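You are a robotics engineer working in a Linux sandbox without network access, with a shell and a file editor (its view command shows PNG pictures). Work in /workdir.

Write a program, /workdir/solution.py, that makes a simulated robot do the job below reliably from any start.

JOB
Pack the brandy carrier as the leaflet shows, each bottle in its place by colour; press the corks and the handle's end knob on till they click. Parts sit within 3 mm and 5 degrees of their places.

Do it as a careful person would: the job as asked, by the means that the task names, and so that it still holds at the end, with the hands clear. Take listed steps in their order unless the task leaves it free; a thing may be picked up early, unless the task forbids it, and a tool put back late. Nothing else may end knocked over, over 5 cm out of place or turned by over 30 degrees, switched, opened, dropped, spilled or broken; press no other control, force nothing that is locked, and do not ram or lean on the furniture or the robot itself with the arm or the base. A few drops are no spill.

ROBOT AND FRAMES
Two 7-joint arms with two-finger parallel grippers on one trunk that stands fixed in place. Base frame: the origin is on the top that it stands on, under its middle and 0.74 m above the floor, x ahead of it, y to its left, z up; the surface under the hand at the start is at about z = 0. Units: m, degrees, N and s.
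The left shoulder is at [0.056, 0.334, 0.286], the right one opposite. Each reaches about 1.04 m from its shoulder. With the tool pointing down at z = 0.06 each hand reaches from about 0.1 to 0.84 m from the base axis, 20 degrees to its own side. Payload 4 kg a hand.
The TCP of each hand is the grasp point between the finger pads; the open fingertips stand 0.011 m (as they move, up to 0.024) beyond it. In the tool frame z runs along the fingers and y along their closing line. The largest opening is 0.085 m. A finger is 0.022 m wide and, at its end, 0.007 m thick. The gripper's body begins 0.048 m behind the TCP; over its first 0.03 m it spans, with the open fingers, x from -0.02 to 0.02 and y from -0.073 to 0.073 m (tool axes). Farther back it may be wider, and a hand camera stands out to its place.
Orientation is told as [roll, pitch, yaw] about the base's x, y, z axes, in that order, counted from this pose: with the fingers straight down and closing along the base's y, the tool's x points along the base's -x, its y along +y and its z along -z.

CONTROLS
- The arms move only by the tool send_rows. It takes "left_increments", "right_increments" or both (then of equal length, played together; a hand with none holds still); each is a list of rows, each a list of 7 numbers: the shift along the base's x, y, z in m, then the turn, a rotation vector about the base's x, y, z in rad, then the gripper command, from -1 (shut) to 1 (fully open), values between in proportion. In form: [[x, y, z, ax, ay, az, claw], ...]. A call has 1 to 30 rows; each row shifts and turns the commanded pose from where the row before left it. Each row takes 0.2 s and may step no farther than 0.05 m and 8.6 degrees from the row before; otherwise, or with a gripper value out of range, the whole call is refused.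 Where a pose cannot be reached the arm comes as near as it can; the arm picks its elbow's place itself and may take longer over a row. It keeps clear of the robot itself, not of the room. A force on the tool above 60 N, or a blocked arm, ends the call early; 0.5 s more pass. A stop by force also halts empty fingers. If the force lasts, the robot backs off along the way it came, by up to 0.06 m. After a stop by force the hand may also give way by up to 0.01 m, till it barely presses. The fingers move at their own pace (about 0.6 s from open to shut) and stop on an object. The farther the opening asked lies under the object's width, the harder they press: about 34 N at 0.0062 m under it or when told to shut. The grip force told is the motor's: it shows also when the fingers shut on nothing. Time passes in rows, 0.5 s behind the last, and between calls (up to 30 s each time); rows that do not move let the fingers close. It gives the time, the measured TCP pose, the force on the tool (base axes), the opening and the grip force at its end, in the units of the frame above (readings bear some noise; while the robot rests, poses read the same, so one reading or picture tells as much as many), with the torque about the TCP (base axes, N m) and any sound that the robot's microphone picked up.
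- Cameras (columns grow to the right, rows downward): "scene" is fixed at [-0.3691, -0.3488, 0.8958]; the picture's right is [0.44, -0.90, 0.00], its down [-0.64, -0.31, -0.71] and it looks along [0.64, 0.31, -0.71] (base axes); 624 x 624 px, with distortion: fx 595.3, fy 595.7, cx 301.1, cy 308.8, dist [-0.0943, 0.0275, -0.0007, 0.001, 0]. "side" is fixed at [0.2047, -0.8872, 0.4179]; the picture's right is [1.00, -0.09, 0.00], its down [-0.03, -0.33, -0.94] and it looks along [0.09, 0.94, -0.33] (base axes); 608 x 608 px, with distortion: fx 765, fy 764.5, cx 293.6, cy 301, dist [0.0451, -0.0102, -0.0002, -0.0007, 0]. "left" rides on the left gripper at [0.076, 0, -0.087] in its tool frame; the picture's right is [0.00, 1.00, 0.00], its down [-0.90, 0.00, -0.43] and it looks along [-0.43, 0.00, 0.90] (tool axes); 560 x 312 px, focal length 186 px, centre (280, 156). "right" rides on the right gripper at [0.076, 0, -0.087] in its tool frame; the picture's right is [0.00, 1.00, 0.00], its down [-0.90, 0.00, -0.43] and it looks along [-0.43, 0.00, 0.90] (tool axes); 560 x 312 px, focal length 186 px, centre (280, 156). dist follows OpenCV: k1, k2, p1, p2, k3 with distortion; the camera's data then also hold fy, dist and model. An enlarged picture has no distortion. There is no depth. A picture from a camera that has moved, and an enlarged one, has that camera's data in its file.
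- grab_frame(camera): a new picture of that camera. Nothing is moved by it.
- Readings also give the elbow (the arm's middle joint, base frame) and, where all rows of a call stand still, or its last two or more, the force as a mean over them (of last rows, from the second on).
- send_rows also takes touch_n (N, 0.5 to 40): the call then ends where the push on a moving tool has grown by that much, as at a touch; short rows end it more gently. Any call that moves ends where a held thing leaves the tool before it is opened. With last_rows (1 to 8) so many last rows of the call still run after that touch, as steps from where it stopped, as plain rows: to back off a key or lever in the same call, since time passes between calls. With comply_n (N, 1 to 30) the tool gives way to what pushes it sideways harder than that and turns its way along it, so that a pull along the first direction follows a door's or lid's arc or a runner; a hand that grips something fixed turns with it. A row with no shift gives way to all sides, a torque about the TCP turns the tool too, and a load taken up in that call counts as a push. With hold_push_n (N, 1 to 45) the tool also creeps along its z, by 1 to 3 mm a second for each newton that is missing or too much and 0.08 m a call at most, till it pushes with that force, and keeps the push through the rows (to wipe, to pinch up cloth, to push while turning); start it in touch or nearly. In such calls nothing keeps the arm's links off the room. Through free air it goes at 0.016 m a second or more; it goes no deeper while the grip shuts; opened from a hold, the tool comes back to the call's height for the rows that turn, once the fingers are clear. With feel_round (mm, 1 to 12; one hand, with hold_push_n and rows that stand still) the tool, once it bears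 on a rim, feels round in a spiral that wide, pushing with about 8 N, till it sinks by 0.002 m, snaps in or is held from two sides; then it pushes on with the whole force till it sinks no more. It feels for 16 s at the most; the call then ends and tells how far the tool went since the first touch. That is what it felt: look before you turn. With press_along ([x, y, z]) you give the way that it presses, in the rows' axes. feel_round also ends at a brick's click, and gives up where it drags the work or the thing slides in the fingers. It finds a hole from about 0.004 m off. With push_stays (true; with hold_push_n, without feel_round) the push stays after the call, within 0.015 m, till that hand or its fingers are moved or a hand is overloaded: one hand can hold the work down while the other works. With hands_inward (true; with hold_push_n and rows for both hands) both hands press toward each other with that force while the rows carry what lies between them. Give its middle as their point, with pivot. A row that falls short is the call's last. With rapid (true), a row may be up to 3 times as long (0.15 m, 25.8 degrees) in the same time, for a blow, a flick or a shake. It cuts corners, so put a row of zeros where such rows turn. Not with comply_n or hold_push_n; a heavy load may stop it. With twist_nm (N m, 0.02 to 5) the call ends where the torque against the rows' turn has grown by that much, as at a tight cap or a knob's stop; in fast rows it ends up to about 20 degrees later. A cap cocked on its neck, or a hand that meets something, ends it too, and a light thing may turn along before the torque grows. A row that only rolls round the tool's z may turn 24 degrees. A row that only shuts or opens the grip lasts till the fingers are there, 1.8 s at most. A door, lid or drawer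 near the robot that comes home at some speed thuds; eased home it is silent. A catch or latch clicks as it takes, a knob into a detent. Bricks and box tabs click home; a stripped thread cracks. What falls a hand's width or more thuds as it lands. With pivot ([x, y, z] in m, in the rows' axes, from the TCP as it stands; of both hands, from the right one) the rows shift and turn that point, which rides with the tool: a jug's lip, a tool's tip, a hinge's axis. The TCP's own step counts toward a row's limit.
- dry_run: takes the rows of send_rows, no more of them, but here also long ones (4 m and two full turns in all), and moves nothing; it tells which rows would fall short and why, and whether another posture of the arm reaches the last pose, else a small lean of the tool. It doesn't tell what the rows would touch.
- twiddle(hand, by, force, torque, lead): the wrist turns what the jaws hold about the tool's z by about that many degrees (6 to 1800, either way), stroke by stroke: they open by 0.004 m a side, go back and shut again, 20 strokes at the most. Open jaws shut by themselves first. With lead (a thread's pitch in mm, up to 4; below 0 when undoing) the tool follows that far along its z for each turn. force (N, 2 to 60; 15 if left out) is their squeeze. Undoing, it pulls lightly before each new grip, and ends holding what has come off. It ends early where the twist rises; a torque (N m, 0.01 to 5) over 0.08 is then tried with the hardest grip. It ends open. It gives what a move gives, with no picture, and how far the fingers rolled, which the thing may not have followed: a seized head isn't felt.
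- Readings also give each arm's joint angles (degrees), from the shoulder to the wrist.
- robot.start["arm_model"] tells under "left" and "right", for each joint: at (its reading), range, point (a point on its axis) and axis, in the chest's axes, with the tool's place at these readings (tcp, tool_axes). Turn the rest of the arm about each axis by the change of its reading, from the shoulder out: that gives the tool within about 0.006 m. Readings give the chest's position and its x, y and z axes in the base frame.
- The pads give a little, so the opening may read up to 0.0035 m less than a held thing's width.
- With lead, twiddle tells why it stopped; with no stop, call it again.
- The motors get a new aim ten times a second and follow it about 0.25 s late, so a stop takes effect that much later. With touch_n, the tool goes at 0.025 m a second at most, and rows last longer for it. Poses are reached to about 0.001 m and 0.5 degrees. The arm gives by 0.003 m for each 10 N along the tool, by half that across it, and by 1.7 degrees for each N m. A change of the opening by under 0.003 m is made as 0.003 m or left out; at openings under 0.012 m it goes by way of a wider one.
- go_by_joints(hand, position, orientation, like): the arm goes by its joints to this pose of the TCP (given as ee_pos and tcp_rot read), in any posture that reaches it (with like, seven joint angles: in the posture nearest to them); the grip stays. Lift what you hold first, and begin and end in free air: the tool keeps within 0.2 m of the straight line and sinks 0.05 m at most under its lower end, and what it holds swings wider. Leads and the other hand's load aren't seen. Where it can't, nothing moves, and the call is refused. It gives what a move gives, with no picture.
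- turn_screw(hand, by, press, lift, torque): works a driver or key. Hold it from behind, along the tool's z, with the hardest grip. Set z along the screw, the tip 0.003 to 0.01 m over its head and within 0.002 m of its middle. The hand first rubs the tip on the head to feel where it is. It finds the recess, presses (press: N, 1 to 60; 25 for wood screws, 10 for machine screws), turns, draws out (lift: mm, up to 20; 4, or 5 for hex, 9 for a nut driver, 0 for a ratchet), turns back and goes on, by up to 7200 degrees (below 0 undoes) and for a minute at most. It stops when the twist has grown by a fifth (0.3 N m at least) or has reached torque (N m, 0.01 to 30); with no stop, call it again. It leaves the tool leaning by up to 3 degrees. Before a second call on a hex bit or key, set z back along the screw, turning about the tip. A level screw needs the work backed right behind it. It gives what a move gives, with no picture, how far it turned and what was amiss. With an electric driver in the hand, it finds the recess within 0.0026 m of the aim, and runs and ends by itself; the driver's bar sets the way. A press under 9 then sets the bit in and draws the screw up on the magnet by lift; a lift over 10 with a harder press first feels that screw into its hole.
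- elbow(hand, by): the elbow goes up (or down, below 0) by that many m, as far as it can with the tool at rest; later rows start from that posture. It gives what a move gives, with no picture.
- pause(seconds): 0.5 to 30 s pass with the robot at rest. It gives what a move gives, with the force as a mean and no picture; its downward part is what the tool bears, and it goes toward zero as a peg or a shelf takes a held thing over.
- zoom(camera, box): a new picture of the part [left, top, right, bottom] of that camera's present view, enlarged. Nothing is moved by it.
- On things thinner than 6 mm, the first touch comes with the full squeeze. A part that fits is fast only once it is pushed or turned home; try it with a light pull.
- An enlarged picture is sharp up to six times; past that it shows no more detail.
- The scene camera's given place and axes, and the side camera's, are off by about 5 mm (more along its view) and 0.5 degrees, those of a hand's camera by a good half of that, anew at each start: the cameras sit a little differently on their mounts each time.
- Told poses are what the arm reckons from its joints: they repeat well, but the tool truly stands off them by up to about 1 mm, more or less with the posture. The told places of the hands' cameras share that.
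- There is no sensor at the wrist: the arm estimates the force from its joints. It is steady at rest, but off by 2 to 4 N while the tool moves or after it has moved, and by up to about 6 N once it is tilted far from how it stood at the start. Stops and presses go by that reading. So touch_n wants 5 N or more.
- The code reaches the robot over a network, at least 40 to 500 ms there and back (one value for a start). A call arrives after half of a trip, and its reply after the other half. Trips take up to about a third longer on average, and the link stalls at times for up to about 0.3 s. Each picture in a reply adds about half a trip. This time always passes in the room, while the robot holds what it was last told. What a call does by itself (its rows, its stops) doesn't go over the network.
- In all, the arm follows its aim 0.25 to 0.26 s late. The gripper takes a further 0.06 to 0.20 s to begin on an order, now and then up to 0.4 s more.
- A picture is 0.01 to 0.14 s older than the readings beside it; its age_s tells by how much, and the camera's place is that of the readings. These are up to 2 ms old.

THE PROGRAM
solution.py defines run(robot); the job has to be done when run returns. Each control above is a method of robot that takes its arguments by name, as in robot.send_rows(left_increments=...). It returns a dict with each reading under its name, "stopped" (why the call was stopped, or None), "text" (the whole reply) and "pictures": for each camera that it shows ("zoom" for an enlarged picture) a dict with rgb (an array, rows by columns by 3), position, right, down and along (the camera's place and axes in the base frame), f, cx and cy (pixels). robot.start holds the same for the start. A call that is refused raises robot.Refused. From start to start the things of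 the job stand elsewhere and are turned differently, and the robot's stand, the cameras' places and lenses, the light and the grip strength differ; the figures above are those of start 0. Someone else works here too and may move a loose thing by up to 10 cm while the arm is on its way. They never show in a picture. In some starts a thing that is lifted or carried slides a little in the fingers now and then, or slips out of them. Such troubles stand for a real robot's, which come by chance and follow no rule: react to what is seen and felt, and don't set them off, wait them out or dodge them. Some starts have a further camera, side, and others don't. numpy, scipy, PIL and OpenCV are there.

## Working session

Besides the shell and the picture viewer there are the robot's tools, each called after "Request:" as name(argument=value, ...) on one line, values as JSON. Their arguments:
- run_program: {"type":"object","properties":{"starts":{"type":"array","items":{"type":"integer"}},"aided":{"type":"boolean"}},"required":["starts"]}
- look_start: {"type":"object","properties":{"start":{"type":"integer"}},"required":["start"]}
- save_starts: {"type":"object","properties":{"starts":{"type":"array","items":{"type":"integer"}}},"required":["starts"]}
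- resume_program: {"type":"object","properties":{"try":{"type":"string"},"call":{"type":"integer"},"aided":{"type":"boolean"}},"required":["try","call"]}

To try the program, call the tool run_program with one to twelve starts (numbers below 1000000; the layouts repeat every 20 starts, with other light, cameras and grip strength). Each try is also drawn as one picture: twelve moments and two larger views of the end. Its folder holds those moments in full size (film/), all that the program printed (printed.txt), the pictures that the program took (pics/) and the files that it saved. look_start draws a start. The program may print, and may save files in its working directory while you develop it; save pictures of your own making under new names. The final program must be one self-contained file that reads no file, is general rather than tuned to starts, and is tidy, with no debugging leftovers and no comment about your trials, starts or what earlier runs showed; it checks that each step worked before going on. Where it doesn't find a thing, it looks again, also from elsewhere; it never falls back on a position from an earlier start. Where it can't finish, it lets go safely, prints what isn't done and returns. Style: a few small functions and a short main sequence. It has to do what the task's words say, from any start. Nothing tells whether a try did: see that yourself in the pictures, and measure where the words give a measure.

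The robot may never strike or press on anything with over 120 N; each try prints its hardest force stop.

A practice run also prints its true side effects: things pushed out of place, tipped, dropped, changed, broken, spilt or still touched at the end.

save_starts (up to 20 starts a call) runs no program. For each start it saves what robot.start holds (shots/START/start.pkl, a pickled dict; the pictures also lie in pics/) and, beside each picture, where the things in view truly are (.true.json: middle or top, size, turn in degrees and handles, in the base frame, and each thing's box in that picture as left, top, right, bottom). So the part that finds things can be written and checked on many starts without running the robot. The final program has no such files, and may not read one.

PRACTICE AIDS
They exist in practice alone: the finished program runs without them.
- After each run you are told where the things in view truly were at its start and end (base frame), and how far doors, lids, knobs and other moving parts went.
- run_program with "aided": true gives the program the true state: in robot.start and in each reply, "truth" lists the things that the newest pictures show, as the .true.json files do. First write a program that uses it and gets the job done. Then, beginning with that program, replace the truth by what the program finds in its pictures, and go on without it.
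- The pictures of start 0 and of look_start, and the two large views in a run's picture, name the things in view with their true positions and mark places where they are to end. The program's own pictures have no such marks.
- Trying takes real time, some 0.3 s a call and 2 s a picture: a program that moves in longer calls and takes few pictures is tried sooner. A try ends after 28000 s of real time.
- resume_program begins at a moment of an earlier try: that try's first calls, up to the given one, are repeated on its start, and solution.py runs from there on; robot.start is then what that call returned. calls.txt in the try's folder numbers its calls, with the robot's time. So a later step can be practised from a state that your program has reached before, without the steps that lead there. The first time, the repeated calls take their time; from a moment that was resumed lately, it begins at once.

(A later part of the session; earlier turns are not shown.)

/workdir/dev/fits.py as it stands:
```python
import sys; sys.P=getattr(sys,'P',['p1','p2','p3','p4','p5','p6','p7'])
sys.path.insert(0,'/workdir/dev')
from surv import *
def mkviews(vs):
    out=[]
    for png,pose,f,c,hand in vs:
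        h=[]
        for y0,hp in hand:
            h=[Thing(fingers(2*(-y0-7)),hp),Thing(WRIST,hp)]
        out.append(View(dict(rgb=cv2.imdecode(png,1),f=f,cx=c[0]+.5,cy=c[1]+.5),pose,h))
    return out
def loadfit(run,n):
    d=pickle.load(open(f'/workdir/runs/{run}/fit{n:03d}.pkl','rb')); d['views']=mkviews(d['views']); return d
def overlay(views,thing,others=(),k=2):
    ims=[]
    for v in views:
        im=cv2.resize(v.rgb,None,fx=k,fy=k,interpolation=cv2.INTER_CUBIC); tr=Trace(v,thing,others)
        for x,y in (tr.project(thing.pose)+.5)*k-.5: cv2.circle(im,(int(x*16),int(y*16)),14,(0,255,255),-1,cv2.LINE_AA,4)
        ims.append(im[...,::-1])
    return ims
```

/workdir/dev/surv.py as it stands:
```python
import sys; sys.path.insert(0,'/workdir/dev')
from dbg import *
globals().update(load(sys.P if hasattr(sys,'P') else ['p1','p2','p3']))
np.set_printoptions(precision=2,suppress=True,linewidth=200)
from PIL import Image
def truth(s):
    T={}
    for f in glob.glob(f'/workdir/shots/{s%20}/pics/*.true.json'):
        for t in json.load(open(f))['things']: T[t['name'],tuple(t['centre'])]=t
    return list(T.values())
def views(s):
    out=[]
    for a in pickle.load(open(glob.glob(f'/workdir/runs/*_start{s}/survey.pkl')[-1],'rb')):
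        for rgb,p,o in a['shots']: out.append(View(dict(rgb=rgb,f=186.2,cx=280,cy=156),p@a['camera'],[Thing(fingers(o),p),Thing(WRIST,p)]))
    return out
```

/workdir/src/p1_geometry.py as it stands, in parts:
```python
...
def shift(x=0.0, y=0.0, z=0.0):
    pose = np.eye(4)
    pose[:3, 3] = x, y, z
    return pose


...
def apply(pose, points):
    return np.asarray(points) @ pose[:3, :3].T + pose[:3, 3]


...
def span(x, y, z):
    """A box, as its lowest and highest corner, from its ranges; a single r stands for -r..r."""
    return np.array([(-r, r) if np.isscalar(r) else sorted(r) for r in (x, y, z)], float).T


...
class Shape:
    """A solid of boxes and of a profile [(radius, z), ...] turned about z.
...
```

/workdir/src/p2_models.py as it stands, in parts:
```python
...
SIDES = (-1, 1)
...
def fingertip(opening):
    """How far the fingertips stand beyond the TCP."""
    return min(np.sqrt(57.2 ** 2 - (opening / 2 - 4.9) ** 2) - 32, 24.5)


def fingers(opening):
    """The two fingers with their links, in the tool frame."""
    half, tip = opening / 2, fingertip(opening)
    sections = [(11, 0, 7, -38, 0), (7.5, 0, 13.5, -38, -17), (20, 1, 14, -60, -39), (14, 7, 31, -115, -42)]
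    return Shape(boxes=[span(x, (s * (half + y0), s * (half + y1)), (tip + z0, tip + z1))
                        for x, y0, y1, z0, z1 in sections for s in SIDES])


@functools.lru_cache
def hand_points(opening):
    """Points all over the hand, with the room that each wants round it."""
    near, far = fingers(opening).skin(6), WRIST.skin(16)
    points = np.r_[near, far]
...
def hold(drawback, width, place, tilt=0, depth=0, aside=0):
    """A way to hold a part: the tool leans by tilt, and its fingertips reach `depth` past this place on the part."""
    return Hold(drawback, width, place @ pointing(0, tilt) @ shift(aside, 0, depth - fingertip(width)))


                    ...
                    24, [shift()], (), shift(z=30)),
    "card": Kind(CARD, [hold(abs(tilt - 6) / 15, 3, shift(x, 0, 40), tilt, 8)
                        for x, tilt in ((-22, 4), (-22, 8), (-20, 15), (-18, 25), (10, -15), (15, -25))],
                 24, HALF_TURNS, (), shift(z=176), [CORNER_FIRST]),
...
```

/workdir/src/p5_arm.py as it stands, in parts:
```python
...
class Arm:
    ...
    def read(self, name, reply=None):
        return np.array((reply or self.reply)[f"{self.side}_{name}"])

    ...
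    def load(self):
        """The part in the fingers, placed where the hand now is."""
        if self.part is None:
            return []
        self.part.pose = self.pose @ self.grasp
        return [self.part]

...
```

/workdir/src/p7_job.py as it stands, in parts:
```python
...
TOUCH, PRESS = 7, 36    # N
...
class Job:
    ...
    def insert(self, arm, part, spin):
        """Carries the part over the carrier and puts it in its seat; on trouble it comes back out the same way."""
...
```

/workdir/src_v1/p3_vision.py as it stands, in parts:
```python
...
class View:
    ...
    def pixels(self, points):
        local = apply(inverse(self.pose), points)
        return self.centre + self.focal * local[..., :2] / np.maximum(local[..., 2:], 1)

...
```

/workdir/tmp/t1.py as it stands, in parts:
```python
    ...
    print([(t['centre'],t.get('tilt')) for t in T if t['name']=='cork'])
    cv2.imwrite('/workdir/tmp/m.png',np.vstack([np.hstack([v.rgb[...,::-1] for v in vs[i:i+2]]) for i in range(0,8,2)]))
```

View /workdir/runs/012_start26/film.png

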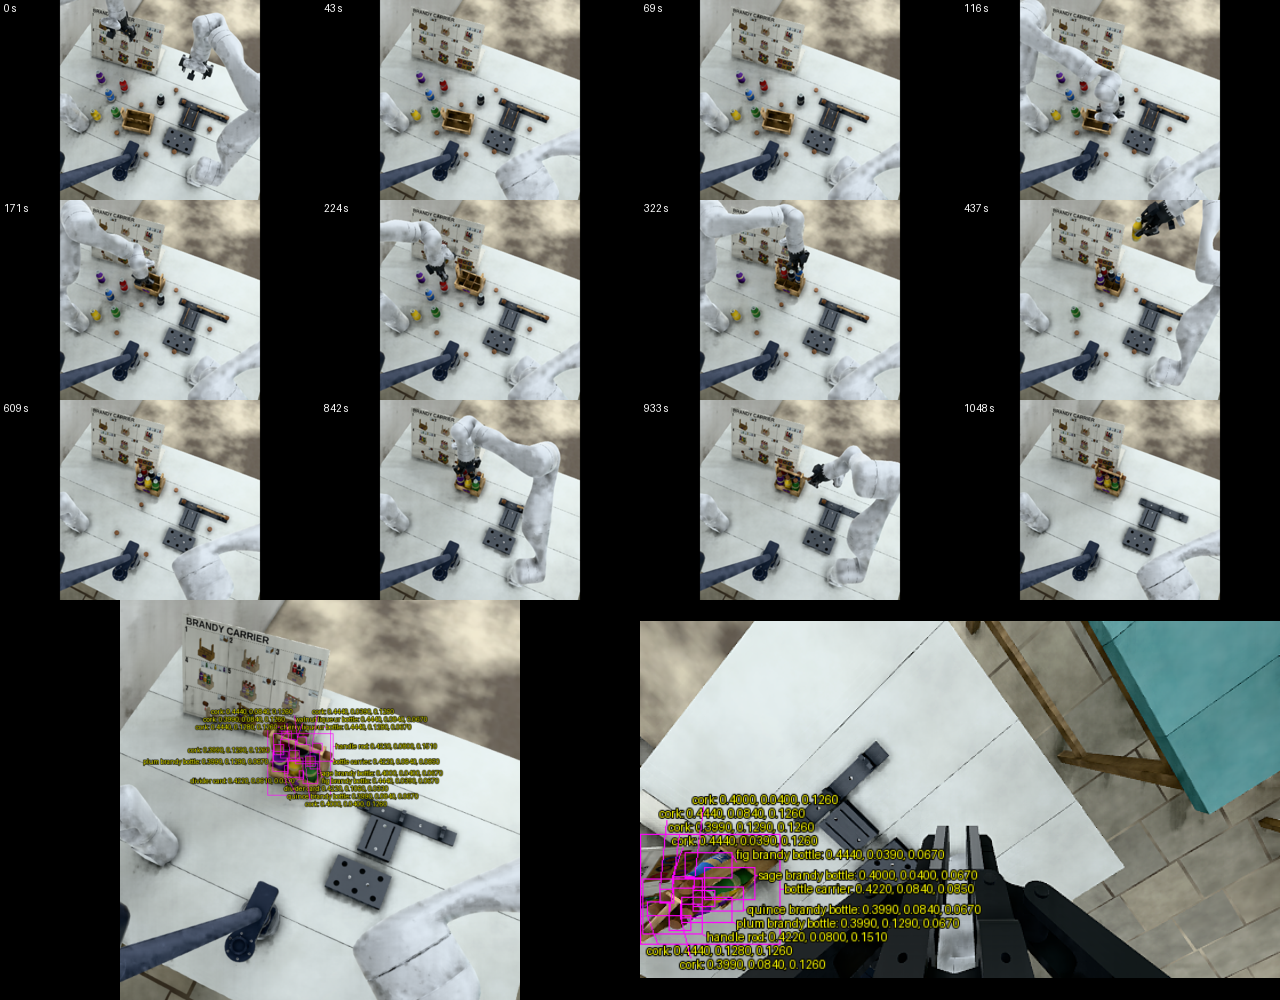

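```bash
cd /workdir; ls runs/012_start26 | grep -v "^fit" | tr '\n' ' '; awk '/^pack handle rod/,0' runs/012_start26/log.txt | cut -c1-210; cat tmp/plan_all.txt
```

```text
calls.txt film film.png log.txt pics plan02.pkl plan03.pkl plan04.pkl plan05.pkl plan06.pkl plan07.pkl plan08.pkl plan09.pkl plan10.pkl plan11.pkl plan12.pkl plan13.pkl plan14.pkl plan15.pkl plan16.pkl plan17.pkl plan18.pkl plan19.pkl printed.txt solution.py survey01.pkl pack handle rod
fetch handle rod
move_to  
  plan18 right pick [ 400.  -397.2   41.2] h270.0 t-30.0 put [423.1 -18.4 167.1] h-89.6 t-30.0 c3.1 cpu 0.1
take right handle rod 
  889.6 r n1  -> [398.   36.3 193.2] h135.4 t-9.9 err[ 0.3  0.2  0.1 -0.  -0.1 -0. ] F[-3.  1. -2.] w46.5 g0 e84   
  898.2 r n34  -> [ 399.5 -397.4   85.7] h270.0 t-30.0 err[-0.5 -0.2 -0.5  0.   0.3 -0. ] F[-1.  1.  0.] w46.5 g0 e52   
  fit209 handle rod share 0.91 d[ 0.84  2.76  0.97 -0.   -0.   -0.14] at [ 400.62 -390.74   26.97] yaw 89.9 cpu 0.2
  901.7 r n3 {'touch_n': 7} -> [ 400.5 -394.8   42.4] h269.9 t-30.0 err[-0.1 -0.3  0.3 -0.  -0.3  0.1] F[-1.  1. -1.] w46.5 g0 e50   
  902.9 r n1  -> [ 400.5 -394.6   42.6] h269.9 t-30.0 err[0.  0.2 0.2 0.  0.  0. ] F[-2.  0. -0.] w21.6 g38 e50   
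insert right handle rod 
  907.5 r n16  -> [ 424.8 -189.6  211.1] h-89.7 t-30.0 err[ 0.4  0.1  0.7 -0.   0.1 -0.2] F[ 0.  0. -2.] w21.6 g38 e16   
  fit210 carrier share 0.59 d[-1.27  0.2   0.35  0.    0.   -0.12] at [422.63  81.14   0.29] yaw -89.7 cpu 0.5
  fit211 carrier share 0.61 d[-1.73  0.2   0.18  0.    0.   -0.12] at [422.62  81.61   0.12] yaw -89.7 cpu 0.5
  fit212 handle rod share 0.87 d[0.19 0.03 0.32 0.04 0.04 0.08] at [ 425.14 -185.86  195.24] yaw -158.2 cpu 0.3
  fit213 handle rod share 0.88 d[-0.14  0.02  0.78  0.04 -0.02  0.08] at [ 425.15 -185.33  195.01] yaw -170.8 cpu 0.4
  910.6 r n1  -> [ 423.4 -187.6  210.5] h-89.8 t-30.1 err[-0.5  0.8 -0.6  0.1 -0.3 -0.1] F[-0. -1. -1.] w21.6 g38 e16   
advance right handle rod   
  913.0 r n1 {'touch_n': 7} -> [ 424.7 -189.7  168. ] h-89.4 t-30.0 err[ 0.8 -1.3 -0.1 -0.   0.1  0.2] F[-3. -0.  1.] w21.6 g38 e17   
  fit214 carrier share 0.49 d[-0.68 -0.37  0.37  0.    0.    0.04] at [422.25  81.82   0.66] yaw -89.7 cpu 0.5
  fit215 carrier share 0.49 d[-0.77 -0.41  0.33  0.    0.    0.08] at [422.21  81.91   0.62] yaw -89.6 cpu 0.5
  fit216 handle rod share 0.89 d[-0.01  0.02  0.11  0.01 -0.1   0.03] at [ 424.1  -185.38  152.54] yaw 179.0 cpu 0.4
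  fit217 handle rod share 0.89 d[-0.32  0.02  0.52  0.01 -0.15  0.03] at [ 424.09 -184.9   152.33] yaw 164.9 cpu 0.4
  916.1 r n1  -> [ 423.3 -187.5  168.9] h-89.5 t-29.9 err[-0.5  0.3  0.4 -0.   0.1  0.1] F[-1. -1.  0.] w21.6 g38 e17   
  918.4 r n1 {'touch_n': 7} -> [ 424.4 -170.   168.6] h-89.5 t-29.9 err[ 0.7 -0.2  0.1 -0.   0.1  0.1] F[ 0. -1. -1.] w21.6 g37 e16   
advance right handle rod   
  919.2 r n1 {'touch_n': 7} -> [ 423.5 -169.3  168.1] h-89.8 t-30.1 err[-0.2  0.5 -0.4  0.2 -0.3 -0.2] F[-1. -2. -2.] w21.6 g38 e16   
  fit218 carrier share 0.55 d[ 0.08  0.02 -0.15  0.    0.    0.12] at [422.27  81.73   0.51] yaw -89.6 cpu 0.5
  fit219 carrier share 0.55 d[ 0.08  0.02 -0.17  0.    0.    0.12] at [422.27  81.74   0.5 ] yaw -89.6 cpu 0.5
  fit220 handle rod share 0.76 d[ 0.05  0.    0.1  -0.01 -0.15 -0.02] at [ 424.02 -165.84  152.93] yaw 44.2 cpu 0.3
  fit221 handle rod share 0.77 d[-0.41 -0.02  0.82 -0.01 -0.46 -0.04] at [ 424.04 -164.99  152.55] yaw 64.8 cpu 0.3
  922.2 r n1  -> [ 424.8 -170.2  169.4] h-89.4 t-29.8 err[ 0.5 -0.4  0.9  0.   0.1  0.1] F[-1. -1.  0.] w21.6 g37 e15   
  933.2 r n1 {'touch_n': 7} -> [424.4 -46.9 168.9] h-89.2 t-29.9 err[1.1 0.9 0.4 0.1 0.2 0.3] F[-0. -2. -0.] w21.6 g38 e12   
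advance right handle rod   
  934.0 r n1 {'touch_n': 7} -> [424.  -48.3 169.3] h-89.7 t-29.5 err[ 0.7 -0.5  0.8 -0.3 -0.2 -0.2] F[ 1. -1. -0.] w21.6 g38 e13   
  fit222 carrier share 0.84 d[ 0.53 -0.19 -0.04  0.    0.   -0.03] at [422.09  81.2    0.46] yaw -89.6 cpu 0.4
  fit223 carrier share 0.83 d[ 0.56 -0.18 -0.04  0.    0.   -0.03] at [422.09  81.17   0.47] yaw -89.6 cpu 0.5
  fit224 handle rod share 0.82 d[-0.07  0.01  0.13  0.07 -0.28  0.13] at [423.46 -43.24 152.  ] yaw -3.5 cpu 0.3
  fit225 handle rod share 0.72 d[-0.29 -0.04  0.88 -0.07 -1.38 -0.15] at [423.48 -42.38 151.53] yaw 85.3 cpu 0.3
  936.9 r n1  -> [422.5 -49.1 167.8] h-89.2 t-29.5 err[-0.6 -0.5 -0.8  0.  -0.2  0.1] F[-2. -1. -0.] w21.6 g38 e12   
  939.1 r n1 {'touch_n': 7} -> [423.3 -29.8 168.5] h-89.2 t-29.5 err[ 0.3  0.8 -0.1  0.  -0.2  0.1] F[-1. -1. -2.] w21.6 g38 e11   
advance right handle rod   
  939.9 r n1 {'touch_n': 7} -> [422.9 -30.8 168.9] h-89.5 t-29.4 err[-0.1 -0.2  0.3 -0.1 -0.1 -0.2] F[-1. -2. -1.] w21.6 g38 e11   
  fit226 carrier share 0.80 d[-0.17  0.12 -0.25  0.    0.   -0.03] at [422.2   81.37   0.21] yaw -89.6 cpu 0.4
  fit227 carrier share 0.80 d[-0.17  0.11 -0.25  0.    0.   -0.04] at [422.2   81.37   0.21] yaw -89.6 cpu 0.5
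  fit228 handle rod share 0.83 d[ 0.03 -0.    0.17 -0.04 -0.32 -0.06] at [423.08 -26.28 152.77] yaw 72.0 cpu 0.3
  fit229 handle rod share 0.84 d[-0.28 -0.02  0.8  -0.04 -0.82 -0.09] at [423.09 -25.56 152.41] yaw 84.3 cpu 0.3
  942.9 r n1  -> [423.3 -30.5 168.7] h-89.6 t-29.3 err[ 0.3 -0.   0.2  0.1  0.3 -0.1] F[-1. -1.  0.] w21.6 g38 e12   
  944.7 r n1 {'touch_n': 7} -> [422.2 -17.8 169.1] h-89.5 t-29.4 err[-0.7 -0.3  0.6  0.2 -0.1 -0.1] F[-1. -0. -1.] w21.6 g38 e11   
release right
  945.7 r n1  -> [422.7 -17.9 168.9] h-89.5 t-29.4 err[ 0.5 -0.1 -0.2  0.   0.   0. ] F[-2. -1. -1.] w31.5 g0 e11   
  947.1 r n1  -> [422.4 -17.6 213.6] h-89.5 t-29.4 err[-0.3  0.3 -0.3  0.  -0.1  0.1] F[-3. -1. -1.] w31.5 g0 e13   
check handle rod
  947.9 r n1  -> [422.8 -18.  213.3] h-89.5 t-28.8 err[-0.1 -0.5 -0.2 -0.4  0.2 -0.1] F[-2. -0. -1.] w31.5 g0 e14   
  fit230 carrier share 0.85 d[ 0.5  -0.17 -0.15  0.    0.    0.02] at [422.04  80.87   0.06] yaw -89.6 cpu 0.5
  fit231 carrier share 0.84 d[ 0.51 -0.17 -0.13  0.    0.    0.03] at [422.04  80.85   0.08] yaw -89.6 cpu 0.5
  fit232 handle rod share 0.87 d[-0.01 -0.91  1.2   0.73  0.02 -0.13] at [422.49 -14.54 152.11] yaw -88.5 cpu 0.3
pack end knob
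fetch end knob
move_to  
  plan19 left pick [ 400.  -134.5   43.5] h270.0 t-0.0 put [421.4 168.4 172.1] h-89.6 t0.0 c7.5 cpu 0.2
take left end knob 
  956.4 r n25  -> [ 260.4 -489.8  379.3] h-39.5 t9.7 err[ 0.4  0.2 -0.7  0.2  0.2  0.5] F[-1. -0. -2.] w31.5 g0 e85   
  957.6 l n1  -> [259.4 489.3 380.3] h40.4 t10.1 err[ 0.1 -0.1 -0.3  0.   0.1  0. ] F[ 0. -1. -0.] w34.0 g0 e53   
  967.7 l n37  -> [ 400.3 -134.4   88.5] h269.9 t0.1 err[ 0.3  0.1  0.  -0.1  0.2 -0.1] F[0. 2. 0.] w34.0 g0 e53   
  fit233 end knob share 0.90 d[-2.45  1.69 -0.36 -0.   -0.   -0.46] at [ 397.47 -146.31   23.14] yaw 89.5 cpu 0.2
  971.1 l n3 {'touch_n': 7} -> [ 398.  -132.5   42.9] h269.4 t-0.1 err[ 0.4  0.3 -0.2  0.1 -0.3 -0.1] F[-1.  0. -0.] w34.0 g0 e52   
  972.1 l n1  -> [ 397.6 -132.7   42.6] h269.4 t-0.1 err[-0.4 -0.2 -0.3  0.   0.   0. ] F[-0.  1.  1.] w21.6 g38 e52   
insert left end knob 
  976.7 l n16  -> [421.  190.8 215.2] h-89.6 t-0.0 err[-0.2  0.1  0.4 -0.1 -0.  -0. ] F[-1.  1. -0.] w21.6 g38 e35   
  fit234 carrier share 0.75 d[ 1.16 -0.27 -0.39  0.    0.    0.03] at [421.77  79.7   -0.33] yaw -89.6 cpu 0.3
  fit235 carrier share 0.76 d[ 1.16 -0.27 -0.38  0.    0.    0.03] at [421.78  79.71  -0.32] yaw -89.6 cpu 0.3
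  fit236 end knob share 0.66 d[-0.52  0.06  0.2  -0.02  0.01  0.  ] at [421.08 176.74 195.02] yaw -134.3 cpu 0.2
  fit237 end knob share 0.79 d[-1.75 -0.02  1.82  0.01  0.83  0.02] at [421.16 177.68 193.6 ] yaw -94.7 cpu 0.2
  979.0 l n1  -> [421.1 187.6 215.6] h-89.2 t-1.2 err[ 0.2 -0.2 -0.7  0.3 -0.   0.3] F[-1. -0. -1.] w21.6 g38 e34   
poise handle rod
check handle rod
  985.4 r n25  -> [422.8 -19.1 213.4] h-89.7 t-29.2 err[ 0.2  0.   0.5  0.   0.5 -0.3] F[-0. -0. -1.] w31.5 g0 e12   
  fit238 carrier share 0.81 d[-1.19  0.35  0.4   0.    0.   -0.04] at [422.12  80.9    0.07] yaw -89.6 cpu 0.5
  fit239 carrier share 0.80 d[-1.25  0.35  0.36  0.    0.   -0.04] at [422.11  80.95   0.04] yaw -89.6 cpu 0.5
  fit240 handle rod share 0.84 d[ 0.07 -0.77  1.09  0.68 -0.01 -0.15] at [422.61 -14.36 152.09] yaw -90.5 cpu 0.3
  988.5 r n1  -> [423.  -19.4 213.8] h-89.7 t-29.2 err[ 0.  -0.1  0.2  0.  -0.1 -0.1] F[-0.  0. -1.] w0.0 g30 e12   
  991.7 r n2 {'touch_n': 7} -> [422.8 -43.7 166.1] h-89.1 t-29.4 err[-0.2 -0.1 -1.1  0.2 -0.1  0.3] F[-1. -0. -1.] w0.0 g30 e9   
  993.3 r n1 {'touch_n': 7} -> [422.8 -35.1 167.9] h-89.7 t-29.0 err[-0.2  0.5  0.7 -0.2 -0.2 -0.3] F[-2. -2. -2.] w0.0 g28 e10   
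advance left end knob   
  995.7 l n1 {'touch_n': 7} -> [421.1 189.9 173.7] h-89.7 t-0.7 err[-0.2  0.9  0.  -0.2 -0.1 -0.1] F[-1.  0.  1.] w21.6 g38 e39   
  fit241 carrier share 0.79 d[ 0.57 -0.26 -0.52  0.    0.   -0.04] at [421.86  80.32  -0.44] yaw -89.6 cpu 0.3
  fit242 carrier share 0.79 d[ 0.59 -0.27 -0.5   0.    0.   -0.04] at [421.85  80.31  -0.42] yaw -89.6 cpu 0.3
  fit243 end knob share 0.84 d[-0.03  0.01  0.06 -0.   -0.1   0.02] at [421.25 177.95 152.39] yaw -51.0 cpu 0.3
  fit244 end knob share 0.83 d[-0.08  0.    0.2  -0.   -0.27  0.02] at [421.26 178.06 152.22] yaw 14.7 cpu 0.3
  998.3 l n1  -> [420.9 187.5 173.1] h-89.7 t-0.7 err[-0.2 -0.8 -0.1 -0.1 -0.2 -0.1] F[-1.  2.  1.] w21.6 g38 e39   
  1000.9 l n1 {'touch_n': 7} -> [421.3 166.1 173.3] h-89.5 t-1.3 err[0.  1.8 0.1 0.5 0.1 0.1] F[ 0.  4. -0.] w21.6 g38 e40   
release left
  1002.0 l n1  -> [421.6 164.8 173.2] h-89.6 t-1.1 err[ 0.3 -1.3 -0.1 -0.2  0.4 -0.1] F[-0.  1.  2.] w31.5 g0 e41   
  1003.4 l n1  -> [421.2 164.6 218.2] h-89.5 t-1.0 err[-0.4 -0.2  0.  -0.1 -0.2  0.1] F[-1.  0. -1.] w31.5 g0 e37   
press end knob
poise handle rod
check handle rod
  1005.6 r n7  -> [422.5 -18.5 212.8] h-89.4 t-29.1 err[-0.  -0.   0.  -0.1  0.2  0.1] F[ 0. -1. -1.] w0.0 g31 e11   
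  fit245 carrier share 0.85 d[-0.75  0.28  0.45  0.    0.    0.02] at [422.13  81.07   0.01] yaw -89.6 cpu 0.5
  fit246 carrier share 0.85 d[-0.76  0.28  0.44  0.    0.    0.02] at [422.14  81.09  -0.01] yaw -89.6 cpu 0.5
  fit247 handle rod share 0.77 d[ 0.3  -0.13  0.04  0.23  0.02 -0.35] at [422.52 -13.56 151.67] yaw -84.7 cpu 0.2
  1008.1 r n1  -> [422.5 -18.7 212.6] h-89.4 t-29.1 err[-0.1  0.  -0.2 -0.  -0.   0. ] F[ 0. -1. -1.] w0.0 g30 e12   
  1011.4 r n2 {'touch_n': 7} -> [424.  -43.7 166.6] h-89.4 t-29.4 err[ 0.9 -0.3 -0.5  0.2 -0.2 -0. ] F[-1. -1. -0.] w0.0 g31 e10   
  1013.0 r n1 {'touch_n': 7} -> [423.1 -35.1 166.9] h-89.4 t-29.2 err[ 0.1  0.3 -0.2  0.   0.2  0. ] F[-0. -2.  1.] w0.0 g28 e9   
poise end knob
check end knob
  1013.8 l n1  -> [421.2 167.  218.7] h-89.5 t-0.8 err[-0.3 -0.1  0.1 -0.  -0.3  0.1] F[0. 1. 1.] w31.5 g0 e36   
  fit248 carrier share 0.83 d[ 0.76 -0.34 -0.56  0.    0.   -0.07] at [421.8   80.32  -0.55] yaw -89.7 cpu 0.3
  fit249 carrier share 0.82 d[ 0.77 -0.34 -0.54  0.    0.   -0.07] at [421.8   80.3   -0.53] yaw -89.7 cpu 0.3
  fit250 end knob share 0.91 d[-0.4   1.67 -0.16 -1.38 -0.04  0.03] at [420.99 155.98 151.55] yaw 91.6 cpu 0.2
  1016.4 l n1  -> [421.9 167.2 219.1] h-89.5 t-0.8 err[ 0.8  0.3  0.2 -0.  -0.   0.1] F[-0.  1.  0.] w0.0 g30 e36   
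  1020.0 l n2 {'touch_n': 7} -> [420.5 196.6 167.1] h-89.5 t-0.7 err[-0.7  0.6 -1.  -0.1  0.2  0.1] F[2. 1. 2.] w0.0 g30 e39   
  1021.6 l n1 {'touch_n': 7} -> [421.3 188.4 168.4] h-89.8 t-1.2 err[ 0.1  0.4  0.3  0.4  0.1 -0.2] F[-1.  3.  1.] w0.0 g28 e39   
  1025.6 l n1 {'touch_n': 36} -> [421.  186.9 169.1] h-89.1 t-2.3 err[-0.4 14.5  0.7  1.1  0.2  0.7] F[-2. 27.  2.] w0.0 g28 e39 AG [424.2 -34.3 167.1] h-90.0 t-27.8 F[ -5. -29.   4.]  heard: snap
  1026.8 l n1  -> [421.2 187.3 168.8] h-89.7 t-1.4 err[  0.3 -11.6  -0.3  -0.9  -0.2  -0.6] F[-2.  9.  0.] w0.0 g28 e39 AG [423.9 -34.7 166.9] h-89.6 t-28.7 F[ -1. -10.  -0.]  
check end knob
  1029.0 l n7  -> [421.  163.3 218.1] h-89.9 t-0.6 err[-0.3 -3.  -0.  -0.2 -0.2 -0.3] F[-0. -0.  0.] w0.0 g30 e37   
  fit251 carrier share 0.81 d[-2.83 -0.54  0.12  0.    0.   -0.2 ] at [421.25  83.14  -0.44] yaw -89.9 cpu 0.3
  fit252 carrier share 0.81 d[-2.95 -0.54  0.02  0.    0.   -0.21] at [421.25  83.27  -0.53] yaw -89.9 cpu 0.4
  fit253 end knob share 0.97 d[ 0.38  0.4   0.04 -0.1  -0.    0.23] at [421.52 157.54 151.62] yaw 92.9 cpu 0.2
let_go
  1031.3 l n1  -> [421.3 163.1 218.1] h-89.9 t-0.6 err[ 0.1  0.  -0.1 -0.  -0.1 -0. ] F[-0. -0.  0.] w0.0 g31 e37   
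  1032.5 l n1  -> [421.4 163.1 218.1] h-89.9 t-0.6 err[0.1 0.  0.  0.  0.  0. ] F[-0. -0.  0.] w9.9 g0 e37   
unwind
  1034.1 l n1  -> [421.  163.3 380.4] h-89.8 t-0.3 err[-0.4  0.2  0.4 -0.3 -0.   0.1] F[-3.  1.  1.] w9.9 g0 e28   
  1038.9 r n1  -> [422.4 -32.3 167.5] h-89.4 t-28.9 err[-1.5  2.4  0.6  0.2  0.1  0.2] F[-1. -2.  1.] w0.0 g28 e10   
  1040.1 r n1  -> [422.7 -32.2 167.5] h-89.4 t-28.9 err[0.3 0.1 0.  0.  0.  0. ] F[-1. -3.  1.] w9.9 g0 e10   
unwind
  1042.3 r n1  -> [422.1 -32.5 380.4] h-89.4 t-28.9 err[-0.6 -0.3  0.4  0.  -0.1 -0. ] F[-3. -1. -3.] w9.9 g0 e8   
start 0
  total 39s
start 1
  FAIL there is no room to move the handle rod
  total 36s
start 2
  total 35s
start 3
  total 33s
start 4
  total 34s
start 5
  FAIL there is no room to move the handle rod
  total 38s
start 7
  total 38s
start 8
  total 43s
start 9
  total 46s
start 10
  FAIL there is no room to move the handle rod
  total 66s
start 11
  total 51s
start 12
  total 73s
start 13
  total 61s
start 14
  total 30s
start 15
  total 64s
start 16
  total 56s
start 17
  total 60s
start 18
  end kn knob l [ 501. -179.   44.] h270 t8 -> [480.  90. 173.] h270 t8 c13.3 0.5s 
  total 86s
start 19
  FAIL there is no room to move the yellow bottle
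  total 92s
```

```bash
cd /workdir; cat > dev/seg.sh <<'EOF'
#!/bin/bash
# seg.sh RUN 'from regex' 'to regex' : part of the log, carrier fits thinned
awk -v a="$2" -v b="$3" '$0~a{f=1} f&&$0~b&&n++>0{exit} f{print; n++}' /workdir/runs/$1/log.txt | sed -E "s/ cpu [0-9.]+//; s/\{'touch_n': ([0-9]+)\}/T\1/; s/ +/ /g; s/\[ /[/g; s/ \]/]/g; s/yaw /y/; s/ share//; s/the force on the tool changed by as much/TOUCH/; s/stopped in row/row/" | cut -c1-${4:-170}
EOF
chmod +x dev/seg.sh; dev/seg.sh 012_start36 '^pack left card' '^let_go' | grep -v "fit[0-9]*[02468] carrier" | head -70
```

```text
pack left card
fetch left card
move_to 
 plan3 right pick [395.8 -228. 60.5] h0.0 t4.0 put [336.3 2.3 63.9] h-0.6 t4.0 c4.0
take right left card 
 143.2 l n34 -> [258.4 490. 380.2] h40.3 t10.1 err[-1.6 0. 0.2 0.1 -0.1 0.3] F[0. 0. -1.] w17.6 g0 e62 
 144.5 r n1 -> [260.4 -490.3 380.4] h-39.8 t10.0 err[0.4 0. 0.1 0.1 0.1 -0.] F[-1. -0. 0.] w27.2 g0 e46 
 151.8 r n25 -> [395.3 -228.5 105.9] h0.0 t4.2 err[-0.6 -0.5 0.4 0. -0.2 0.] F[-1. 1. 2.] w27.2 g0 e19 
 fit10 left card 0.97 d[-0.05 2.32 0.39 0. 0. -0.02] at [418.95 -225.68 4.39] y-0.0
 155.0 r n3 T7 -> [395.9 -225.3 60.8] h0.0 t3.9 err[0.1 0.4 -0.1 0.3 0.1 0.] F[-2. -0. 3.] w27.2 g0 e17 
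 156.2 r n1 -> [395.9 -225. 60.6] h0.0 t3.9 err[0. 0.3 -0.2 0. 0. 0.] F[-1. -0. 2.] w2.9 g33 e17 
insert right left card 
 160.9 r n16 -> [336.6 1.9 239.5] h-0.6 t3.7 err[0.2 -0.4 -0.4 -0.1 0.2 0.] F[-1. -1. 2.] w2.9 g34 e34 
 fit11 carrier 0.81 d[-0.93 -2.4 0.91 0. 0. 0.01] at [356.77 -19.46 0.37] y-90.6
 fit13 left card 0.86 d[-0.11 0.1 -0.11 -0. 0.01 -0.12] at [359.42 1.43 182.85] y-0.4
 fit14 left card 0.90 d[3.94 0.18 -3.66 -0.01 -0.29 -0.11] at [362.93 1.31 186.54] y-0.5
 164.0 r n1 -> [333.4 3.7 240.9] h-0.5 t3.8 err[-0.7 0.3 0.2 -0.2 0.1 0.2] F[0. 0. 1.] w2.9 g34 e34 
advance right left card 
 169.3 r n1 T7 -> [336.4 3.7 124.] h-1.0 t1.3 err[1.4 0.3 0.2 0.4 -0.4 -0.3] F[-1. -2. 2.] w2.9 g34 e41 
 fit15 carrier 0.42 d[-1.85 -0.15 1.49 0. 0. -0.46] at [356.65 -17.61 1.86] y-91.1
 fit17 left card 0.74 d[-0.1 -0.01 0.03 0. 0.06 -0.04] at [356.81 3.68 66.92] y-0.8
 fit18 left card 0.78 d[3.44 0.13 -3.63 -0.01 1.12 -0.02] at [361.31 3.41 71.04] y-0.8
 172.6 r n1 -> [335.5 5. 124.9] h-1.5 t0.8 err[0.3 -0.4 -0.4 -0. 0. -0.3] F[1. -2. 0.] w2.9 g34 e42 
 173.9 r n5 T7 -> [335.4 5.4 122.8] h-1.1 t0.6 err[-0.8 0. 62.6 0.2 3.2 0.1] F[0. 0. -1.] w2.9 g34 e42 row 4: the force on the tool changed by as mu 
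 174.7 r n1 T7 -> [336.5 5.2 124.8] h-1.1 t1.0 err[-0.2 -0.2 -0.5 -0.2 -0.2 0.1] F[-1. -1. -0.] w2.9 g34 e41 
 fit19 carrier 0.46 d[0.7 -2.97 -0.69 0. 0. -2.29] at [353.66 -18.25 1.17] y-93.4
 fit21 left card 0.71 d[-0.04 -0.03 0.07 0. 0.07 0.05] at [356.65 4.3 67.46] y-1.0
 fit22 left card 0.79 d[2.53 0.02 -2.72 -0.01 1.13 0.12] at [360.22 4.16 70.67] y-1.1
 178.0 r n1 -> [335.8 13.7 125.6] h-3.7 t0.9 err[0.7 0.4 1.3 0.2 -0.2 0.1] F[-2. -2. 2.] w2.9 g34 e40 
 fit23 carrier 0.20 d[2.19 -2.19 0.4 0. 0. -0.81] at [351.63 -12.59 1.13] y-94.5
 fit25 left card 0.76 d[0.49 0.01 -0.6 0. -0.23 -0.02] at [355.45 12.37 68.44] y-3.5
 fit26 left card 0.82 d[2.59 0.11 -4.07 -0.01 2.21 0.04] at [359.92 11.94 72.82] y-3.6
 181.4 r n1 -> [332.3 18.8 123.2] h-6.9 t0.9 err[-0.6 -0.3 -0.4 0.1 0.1 -0.2] F[0. -2. 2.] w2.9 g34 e38 
 fit27 carrier 0.37 d[-1.96 -0.64 0.91 0. 0. -0.61] at [350.53 -3.64 1.63] y-97.2
 fit29 left card 0.75 d[-0.02 -0.13 0.25 0. 0.16 0.13] at [352.43 16.6 66.08] y-6.9
 fit30 left card 0.83 d[3.58 -0.03 -3.23 -0.01 0.82 0.15] at [356.59 15.98 69.86] y-6.9
 184.9 r n1 -> [332.4 21.1 124.2] h-7.0 t0.8 err[-0.3 -0.2 -0.6 -0.1 0.1 0.2] F[1. -2. 1.] w2.9 g34 e37 
 186.9 r n5 T7 -> [337.4 21.2 117.6] h-6.9 t1.0 err[3.7 0.1 58. 0.3 2.8 0.2] F[-1. -1. 2.] w2.9 g34 e37 row 7: the force on the tool changed by as mu 
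 188.1 r n1 T7 -> [328.3 21.7 124.3] h-7.4 t0.9 err[-1.4 0.1 -0.5 -0.2 -0. -0.3] F[0. 1. 0.] w2.9 g34 e36 
 fit31 carrier 0.16 d[-0.76 -0.53 -0.12 0. 0. -0.39] at [350.1 -2.82 1.51] y-97.6
 fit33 left card 0.67 d[-0.16 0.04 0.13 -0. 0.1 -0.02] at [348.77 18.92 67.1] y-7.4
 fit34 left card 0.67 d[3.78 0.14 -3.6 -0.01 0.59 -0.01] at [353.09 18.25 71.07] y-7.4
 191.4 r n1 -> [327.6 28.3 123.2] h-12.8 t0.5 err[0.3 0.1 -0.6 0.2 0.2 0.] F[0. 0. 0.] w2.9 g34 e34 
 fit35 carrier 0.47 d[-0.21 -0.08 0.02 0. 0. 0.02] at [345.31 1.24 0.55] y-102.8
 fit37 left card 0.63 d[-0.07 -0. 0.09 0. 0.08 -0.05] at [347.01 24.29 66.1] y-12.8
 fit38 left card 0.62 d[2.28 0.14 -2.92 -0.01 2.17 -0.01] at [351.25 23.15 69.9] y-12.8
 194.7 r n1 -> [329.6 36.1 125.] h-12.9 t0.5 err[0.5 0. 1.1 0.4 0.1 0.] F[-1. -1. 2.] w2.9 g34 e34 
 fit39 carrier 0.29 d[-2.55 0.19 0.39 0. 0. -0.18] at [347.84 11.38 0.94] y-103.0
 fit41 left card 0.70 d[0.16 0.01 -0.22 -0. -0.07 0.06] at [348.88 31.42 67.59] y-12.9
 fit42 left card 0.82 d[4.13 0.17 -4.36 -0.02 1.06 0.09] at [353.75 30.08 72.16] y-12.9
 198.2 r n1 -> [323.6 42.5 119.7] h-15.7 t0.1 err[-0.5 -0.1 0.1 -0.2 -0.4 -0.2] F[-0. -0. 1.] w2.9 g34 e32 
 fit43 carrier 0.76 d[-2.2 0.32 -0.05 0. 0. -0.25] at [345.62 15.36 0.54] y-105.8
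 fit45 left card 0.67 d[-0.04 0.01 -0.06 0. -0. -0.05] at [347.53 36.08 66.65] y-15.7
 fit46 left card 0.76 d[-1.39 0.02 0.38 -0. 2.51 -0.] at [348.43 35.79 67.34] y-15.7
 201.5 r n1 -> [325.7 44.6 119.5] h-15.7 t-0.4 err[0.5 -0.1 -0.1 0.2 -0. 0.1] F[0. -1. 2.] w2.9 g34 e33 
 203.6 r n5 T7 -> [327.6 44.4 113.] h-15.6 t-0.8 err[1.2 0. 58.8 0.8 3.3 0.2] F[-2. -1. 3.] w2.9 g34 e33 row 8: the force on the tool changed by as mu 
 204.5 r n1 T7 -> [328.5 44.7 119.9] h-16.3 t-0.1 err[1.4 -1.1 0.3 -0. -0.3 -0.5] F[-1. 1. -0.] w2.9 g34 e31 
 fit47 carrier 0.74 d[-1.02 1.78 0.64 0. 0. -0.99] at [347.6 15.85 1.18] y-106.8
 fit49 left card 0.68 d[0.13 -0.09 0.14 -0. 0.05 0.05] at [351.85 37.84 67.53] y-16.3
 fit50 left card 0.77 d[0.56 -0.05 -0.39 -0. 0.67 0.06] at [352.8 37.52 68.32] y-16.4
 207.9 r n1 -> [329.1 46.4 119.6] h-16.8 t-0.8 err[-0.3 -0.1 -0.7 -0.1 0.4 -0.] F[0. -1. -0.] w2.9 g34 e32 
 210.0 r n5 T7 -> [333.1 46. 113.6] h-16.7 t-0.5 err[2.5 -0.1 58.6 1.2 2.8 0.1] F[-0. -0. 2.] w2.9 g34 e32 row 8: the force on the tool changed by as mu 
 210.9 r n1 T7 -> [328.5 43.1 120.2] h-16.8 t-0.1 err[-0. -0.5 -0.1 -0.1 -0.3 -0.] F[-1. -0. -1.] w2.9 g34 e31 
 fit51 carrier 0.74 d[-1.56 2.71 -0.67 0. 0. -1.51] at [350.65 16.56 0.51] y-108.3
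 fit53 left card 0.59 d[-0.08 0.06 -0.01 -0. 0. -0.01] at [352.15 35.87 66.77] y-16.8
 fit54 left card 0.67 d[-1.66 0.07 1.01 -0. 1.36 -0.02] at [351.83 35.96 66.35] y-16.8
 213.6 r n1 -> [331.8 44.5 119.4] h-18.2 t-0.8 err[-0.6 -0.4 -0.2 -0.1 0.4 0.1] F[-1. -0. 1.] w2.9 g34 e31 
 fit55 carrier 0.73 d[0.43 0.39 0.04 0. 0. -0.17] at [350.89 16.03 0.55] y-108.5
 fit57 left card 0.62 d[0.01 -0.11 0.02 0. 0. 0.03] at [354.46 36.03 66.06] y-18.3
 fit58 left card 0.71 d[-1.66 -0.1 1.26 0. 0.99 0.01] at [353.72 36.27 65.27] y-18.3
```

```bash
cd /workdir; ls runs/012_start36/film | head -30 | tr '\n' ' '; ls runs/012_start36/survey*; export OMP_NUM_THREADS=1
cat > tmp/t2.py <<'EOF'
import sys; sys.path.insert(0,'/workdir/dev')
from fits import *
def links(opening):
    half,tip=opening/2,fingertip(opening)
    th=np.arctan2(37.6,43.1)-np.arcsin((half-4.9)/57.2)
    k=np.array([30.6+31.5*np.cos(th)+3.76*np.sin(th), -83.5+31.5*np.sin(th)-3.76*np.cos(th)])
    return [np.array([13.2,-77.5]),np.array([half+7.7,tip-44.5]),np.array([half+25.7,tip-51]),k,np.array([30.6,-83.5])]
d=pickle.load(open('/workdir/runs/012_start36/survey05.pkl','rb')) if 0 else None
ims=[]
for f in sorted(glob.glob('/workdir/runs/012_start36/survey*.pkl'))[:3]:
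    d=pickle.load(open(f,'rb')); vs=mkviews(d['views'])
    for v,raw in list(zip(vs,d['views']))[1::4]:
        y0,hp=raw[4][0]; op=2*(-y0-7); im=cv2.resize(v.rgb[150:],None,fx=1,fy=1); im=(255*(im/255)**0.5).astype(np.uint8)
        for s in (-1,1):
            for x in (-13.5,13.5):
                P=v.pixels(apply(hp,[[x,s*y,z] for y,z in links(op)]))-[0,150]
                cv2.polylines(im,[P.round().astype(np.int32)],False,(255,255,0) if x>0 else (255,0,0),1)
        cv2.putText(im,f'{op:.0f}',(5,20),0,.6,(255,0,0),2); ims.append(im[...,::-1])
cv2.imwrite('/workdir/tmp/m.png',np.vstack([np.hstack(ims[i:i+2]) for i in range(0,len(ims),2)]))
EOF
python3 tmp/t2.py
```

```text
00_0s.png 01_51s.png 02_95s.png 03_161s.png 04_228s.png 05_371s.png 06_523s.png 07_766s.png 08_901s.png 09_1115s.png 10_1307s.png 11_1545s.png runs/012_start36/survey01.pkl
runs/012_start36/survey04.pkl
runs/012_start36/survey19.pkl
runs/012_start36/survey22.pkl
runs/012_start36/survey24.pkl
runs/012_start36/survey26.pkl
runs/012_start36/survey28.pkl
runs/012_start36/survey30.pkl
runs/012_start36/survey32.pkl
```

View /workdir/tmp/m.png

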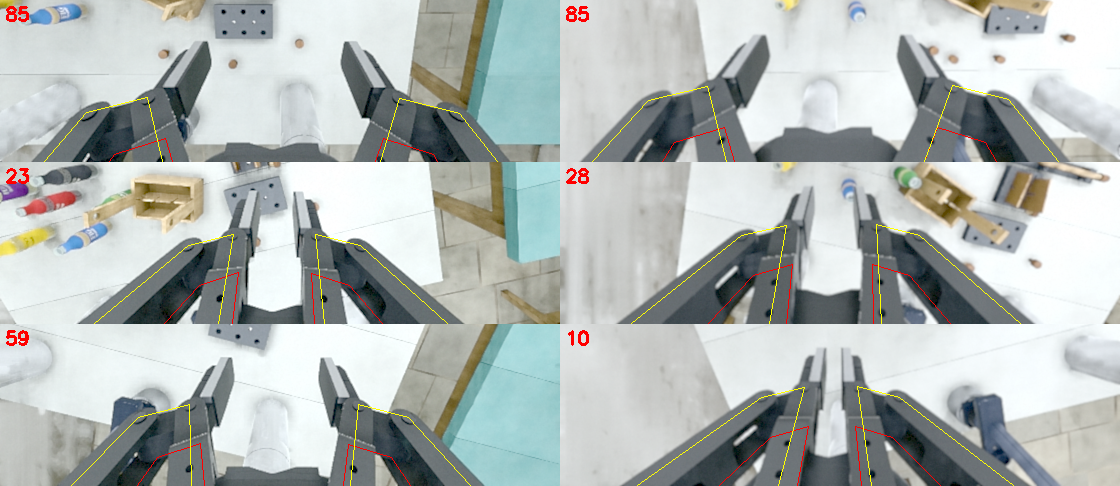

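```bash
cd /workdir; python3 - <<'EOF'
s=open('src/p2_models.py').read()
a=s.index("    half, tip = opening / 2, fingertip(opening)\n"); b=s.index("@functools.lru_cache")
s=s[:a]+'''    half, tip = opening / 2, fingertip(opening)
    knuckle = [np.interp(opening, (0, 42.5, 85), values) for values in ((55.2, 60.8, 62.1), (-63.5, -73.8, -87.3))]
    sections = [(x, half + y0, half + y1, tip + z0, tip + z1) for x, y0, y1, z0, z1 in
                ((11, 0, 7, -38, 0), (7.5, 0, 13.5, -38, -17), (20, 1, 14, -60, -39), (14, 7, 26, -58, -42))]
    sections += [(14, y - 5.5, y + 5.5, z - 5.5, z + 5.5) for y, z in np.linspace((half + 25.7, tip - 51), knuckle, 7)]
    sections += [(14, 14, knuckle[0] - 6, -90, knuckle[1])]
    return Shape(boxes=[span(x, (s * y0, s * y1), (z0, z1)) for x, y0, y1, z0, z1 in sections for s in SIDES])


'''+s[b:]
s=s.replace("[hold(abs(tilt - 6) / 15, 3, shift(x, 0, 40), tilt, 8)\n                        for x, tilt in ((-22, 4), (-22, 8), (-20, 15), (-18, 25), (10, -15), (15, -25))]",
"[hold(abs(tilt - 15) / 15, 3, shift(x, 0, 40), tilt, 8)\n                        for x, tilt in ((-20, 15), (-19, 20), (-18, 25), (20, -15), (18, -25))]")
open('src/p2_models.py','w').write(s)
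EOF
dev/seg.sh 012_start35 '^pack left card' 'NEVER' 230 | grep -v "^ [0-9.]* [lr] n[0-9]* -> .*380" | head -42; cat runs/012_start35/calls.txt | sed -n '95,105p' | cut -c1-150
```

```text
pack left card
fetch left card
move_to 
 plan3 right pick [347.8 -176. 60.5] h0.0 t4.0 put [304.1 83.5 63.2] h180.1 t4.0 c4.2
take right left card 
 150.7 r n28 -> [347.6 -176. 105.7] h-0.2 t3.9 err[-0.3 -0. 0.2 -0.2 0.1 -0.2] F[1. -2. 0.] w27.5 g0 e28 
 fit10 left card 0.85 d[-0.43 1.25 0.28 0. 0. 0.1] at [370.57 -174.75 4.28] y0.1
 154.2 r n3 T7 -> [347.6 -175.1 61.1] h0.2 t3.9 err[0.2 -0.3 0.3 0.3 0.1 0.1] F[-0. -1. 1.] w27.5 g0 e25 
 155.6 r n1 -> [347.6 -175.1 61.] h0.2 t4.0 err[0. 0. -0.1 0. -0.1 0.] F[-0. -1. 1.] w2.9 g36 e24 
insert right left card 
 160.5 r n28 -> [341.9 -9.8 239.6] h107.1 t3.9 err[38.1 -93.3 0.1 0.2 -0.1 -73.] F[1. -1. -1.] w0.0 g32 e76 row 2: the held thing left the tool; the comm heard: thud
TROUBLE in insert: the right hand stopped on its way: row 22 (right hand): the held thing left the tool; the commanded pose is now the measured one
TROUBLE in pack: the right hand stopped on its way: row 22 (right hand): the held thing left the tool; the commanded pose is now the measured one
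recover left card
let_go
 162.9 l n1 -> [260.2 490.2 379.9] h40.0 t10.0 err[-0.1 0. -0.1 0. 0. 0.] F[-1. -0. 1.] w27.5 g0 e86 
unwind
 163.8 l n1 -> [260.2 490.2 379.9] h40.0 t10.0 err[0. 0. -0.1 0. 0. 0.] F[-1. -0. 2.] w27.5 g0 e86 
 167.4 r n1 -> [341.9 -9.8 239.6] h107.0 t4.0 err[0. 0. 0. 0.1 -0.1 -0.1] F[0. -2. -1.] w0.0 g32 e75 
 168.6 r n1 -> [341.8 -9.8 239.6] h107.0 t4.0 err[-0.1 0. 0. 0. 0. 0.] F[0. -2. -1.] w9.9 g0 e75 
unwind
examine left card
 183.1 l n34 -> [319.3 96.2 190.7] h-59.8 t-10.3 err[-0.6 0.2 0. 0.1 0.4 0.2] F[1. -1. 5.] w27.5 g0 e84 
 184.1 l n1 -> [320.1 96.2 190.5] h-59.8 t-10.0 err[0.2 0.2 -0.2 0.1 -0.2 0.2] F[1. -2. 4.] w27.5 g0 e83 
 186.1 l n1 -> [250.2 55.8 190.7] h-60.2 t-9.8 err[-0.4 -0.2 0. -0.2 -0.1 -0.2] F[-0. -2. 3.] w27.5 g0 e84 
 fit11 recognise left card [(np.float64(0.3), 1, -41, [281.0, 81.0, 8.0])]
look_round
 196.6 l n37 -> [260.1 489.4 379.9] h40.2 t10.3 err[0.1 -0.6 -0.1 0. -0.4 0.2] F[-2. -2. 2.] w27.5 g0 e13 
 204.9 r n22 -> [384.7 -280.2 379.9] h-15.4 t15.0 err[-0.3 -0.2 -0.1 -0.1 0. -0.4] F[0. -1. -1.] w9.9 g0 e32 
 210.4 r n22 -> [364.7 -49.9 379.7] h110.3 t15.0 err[-0.3 0.1 -0.3 -0. 0.1 0.3] F[1. -1. 0.] w9.9 g0 e73 
 225.5 l n10 -> [285.8 490.8 379.8] h54.9 t9.8 err[0.8 0.8 -0.2 -0.2 0.1 -0.1] F[-2. -1. 3.] w27.5 g0 e3 
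 242.2 l n22 -> [505.2 60.1 379.9] h4.8 t5.1 err[0.2 0.1 -0.1 -0.3 -0.1 -0.2] F[-0. 1. 2.] w27.5 g0 e33 
take_stock left card
 fit12 carrier 0.36 d[-0.63 0.76 0. 0. 0. -1.88] at [280.74 60.65 0.] y-89.9
 stock4 [('carrier', [281.0, 61.0], 0), ('right card', [371.0, -126.0], 0), ('red bottle', [388.0, 344.0], 0), ('black bottle', [420.0, 204.0], 0), ('blue bottle', [188.0, 336.0], 0), ('purple bottle', [396.0, 420.0], 0), ('yellow
pack left card
fetch left card
TROUBLE in fetch: the left card is not to be seen
TROUBLE in pack: the left card is not to be seen
recover left card
let_go
unwind
95 259.8 s go_by_joints
96 262.6 s send_rows
97 262.9 s grab_frame
98 268.8 s send_rows
99 269.0 s grab_frame
100 275.9 s send_rows
101 277.5 s send_rows
102 277.8 s grab_frame
103 283.1 s send_rows
104 283.3 s grab_frame
105 290.2 s send_rows
```

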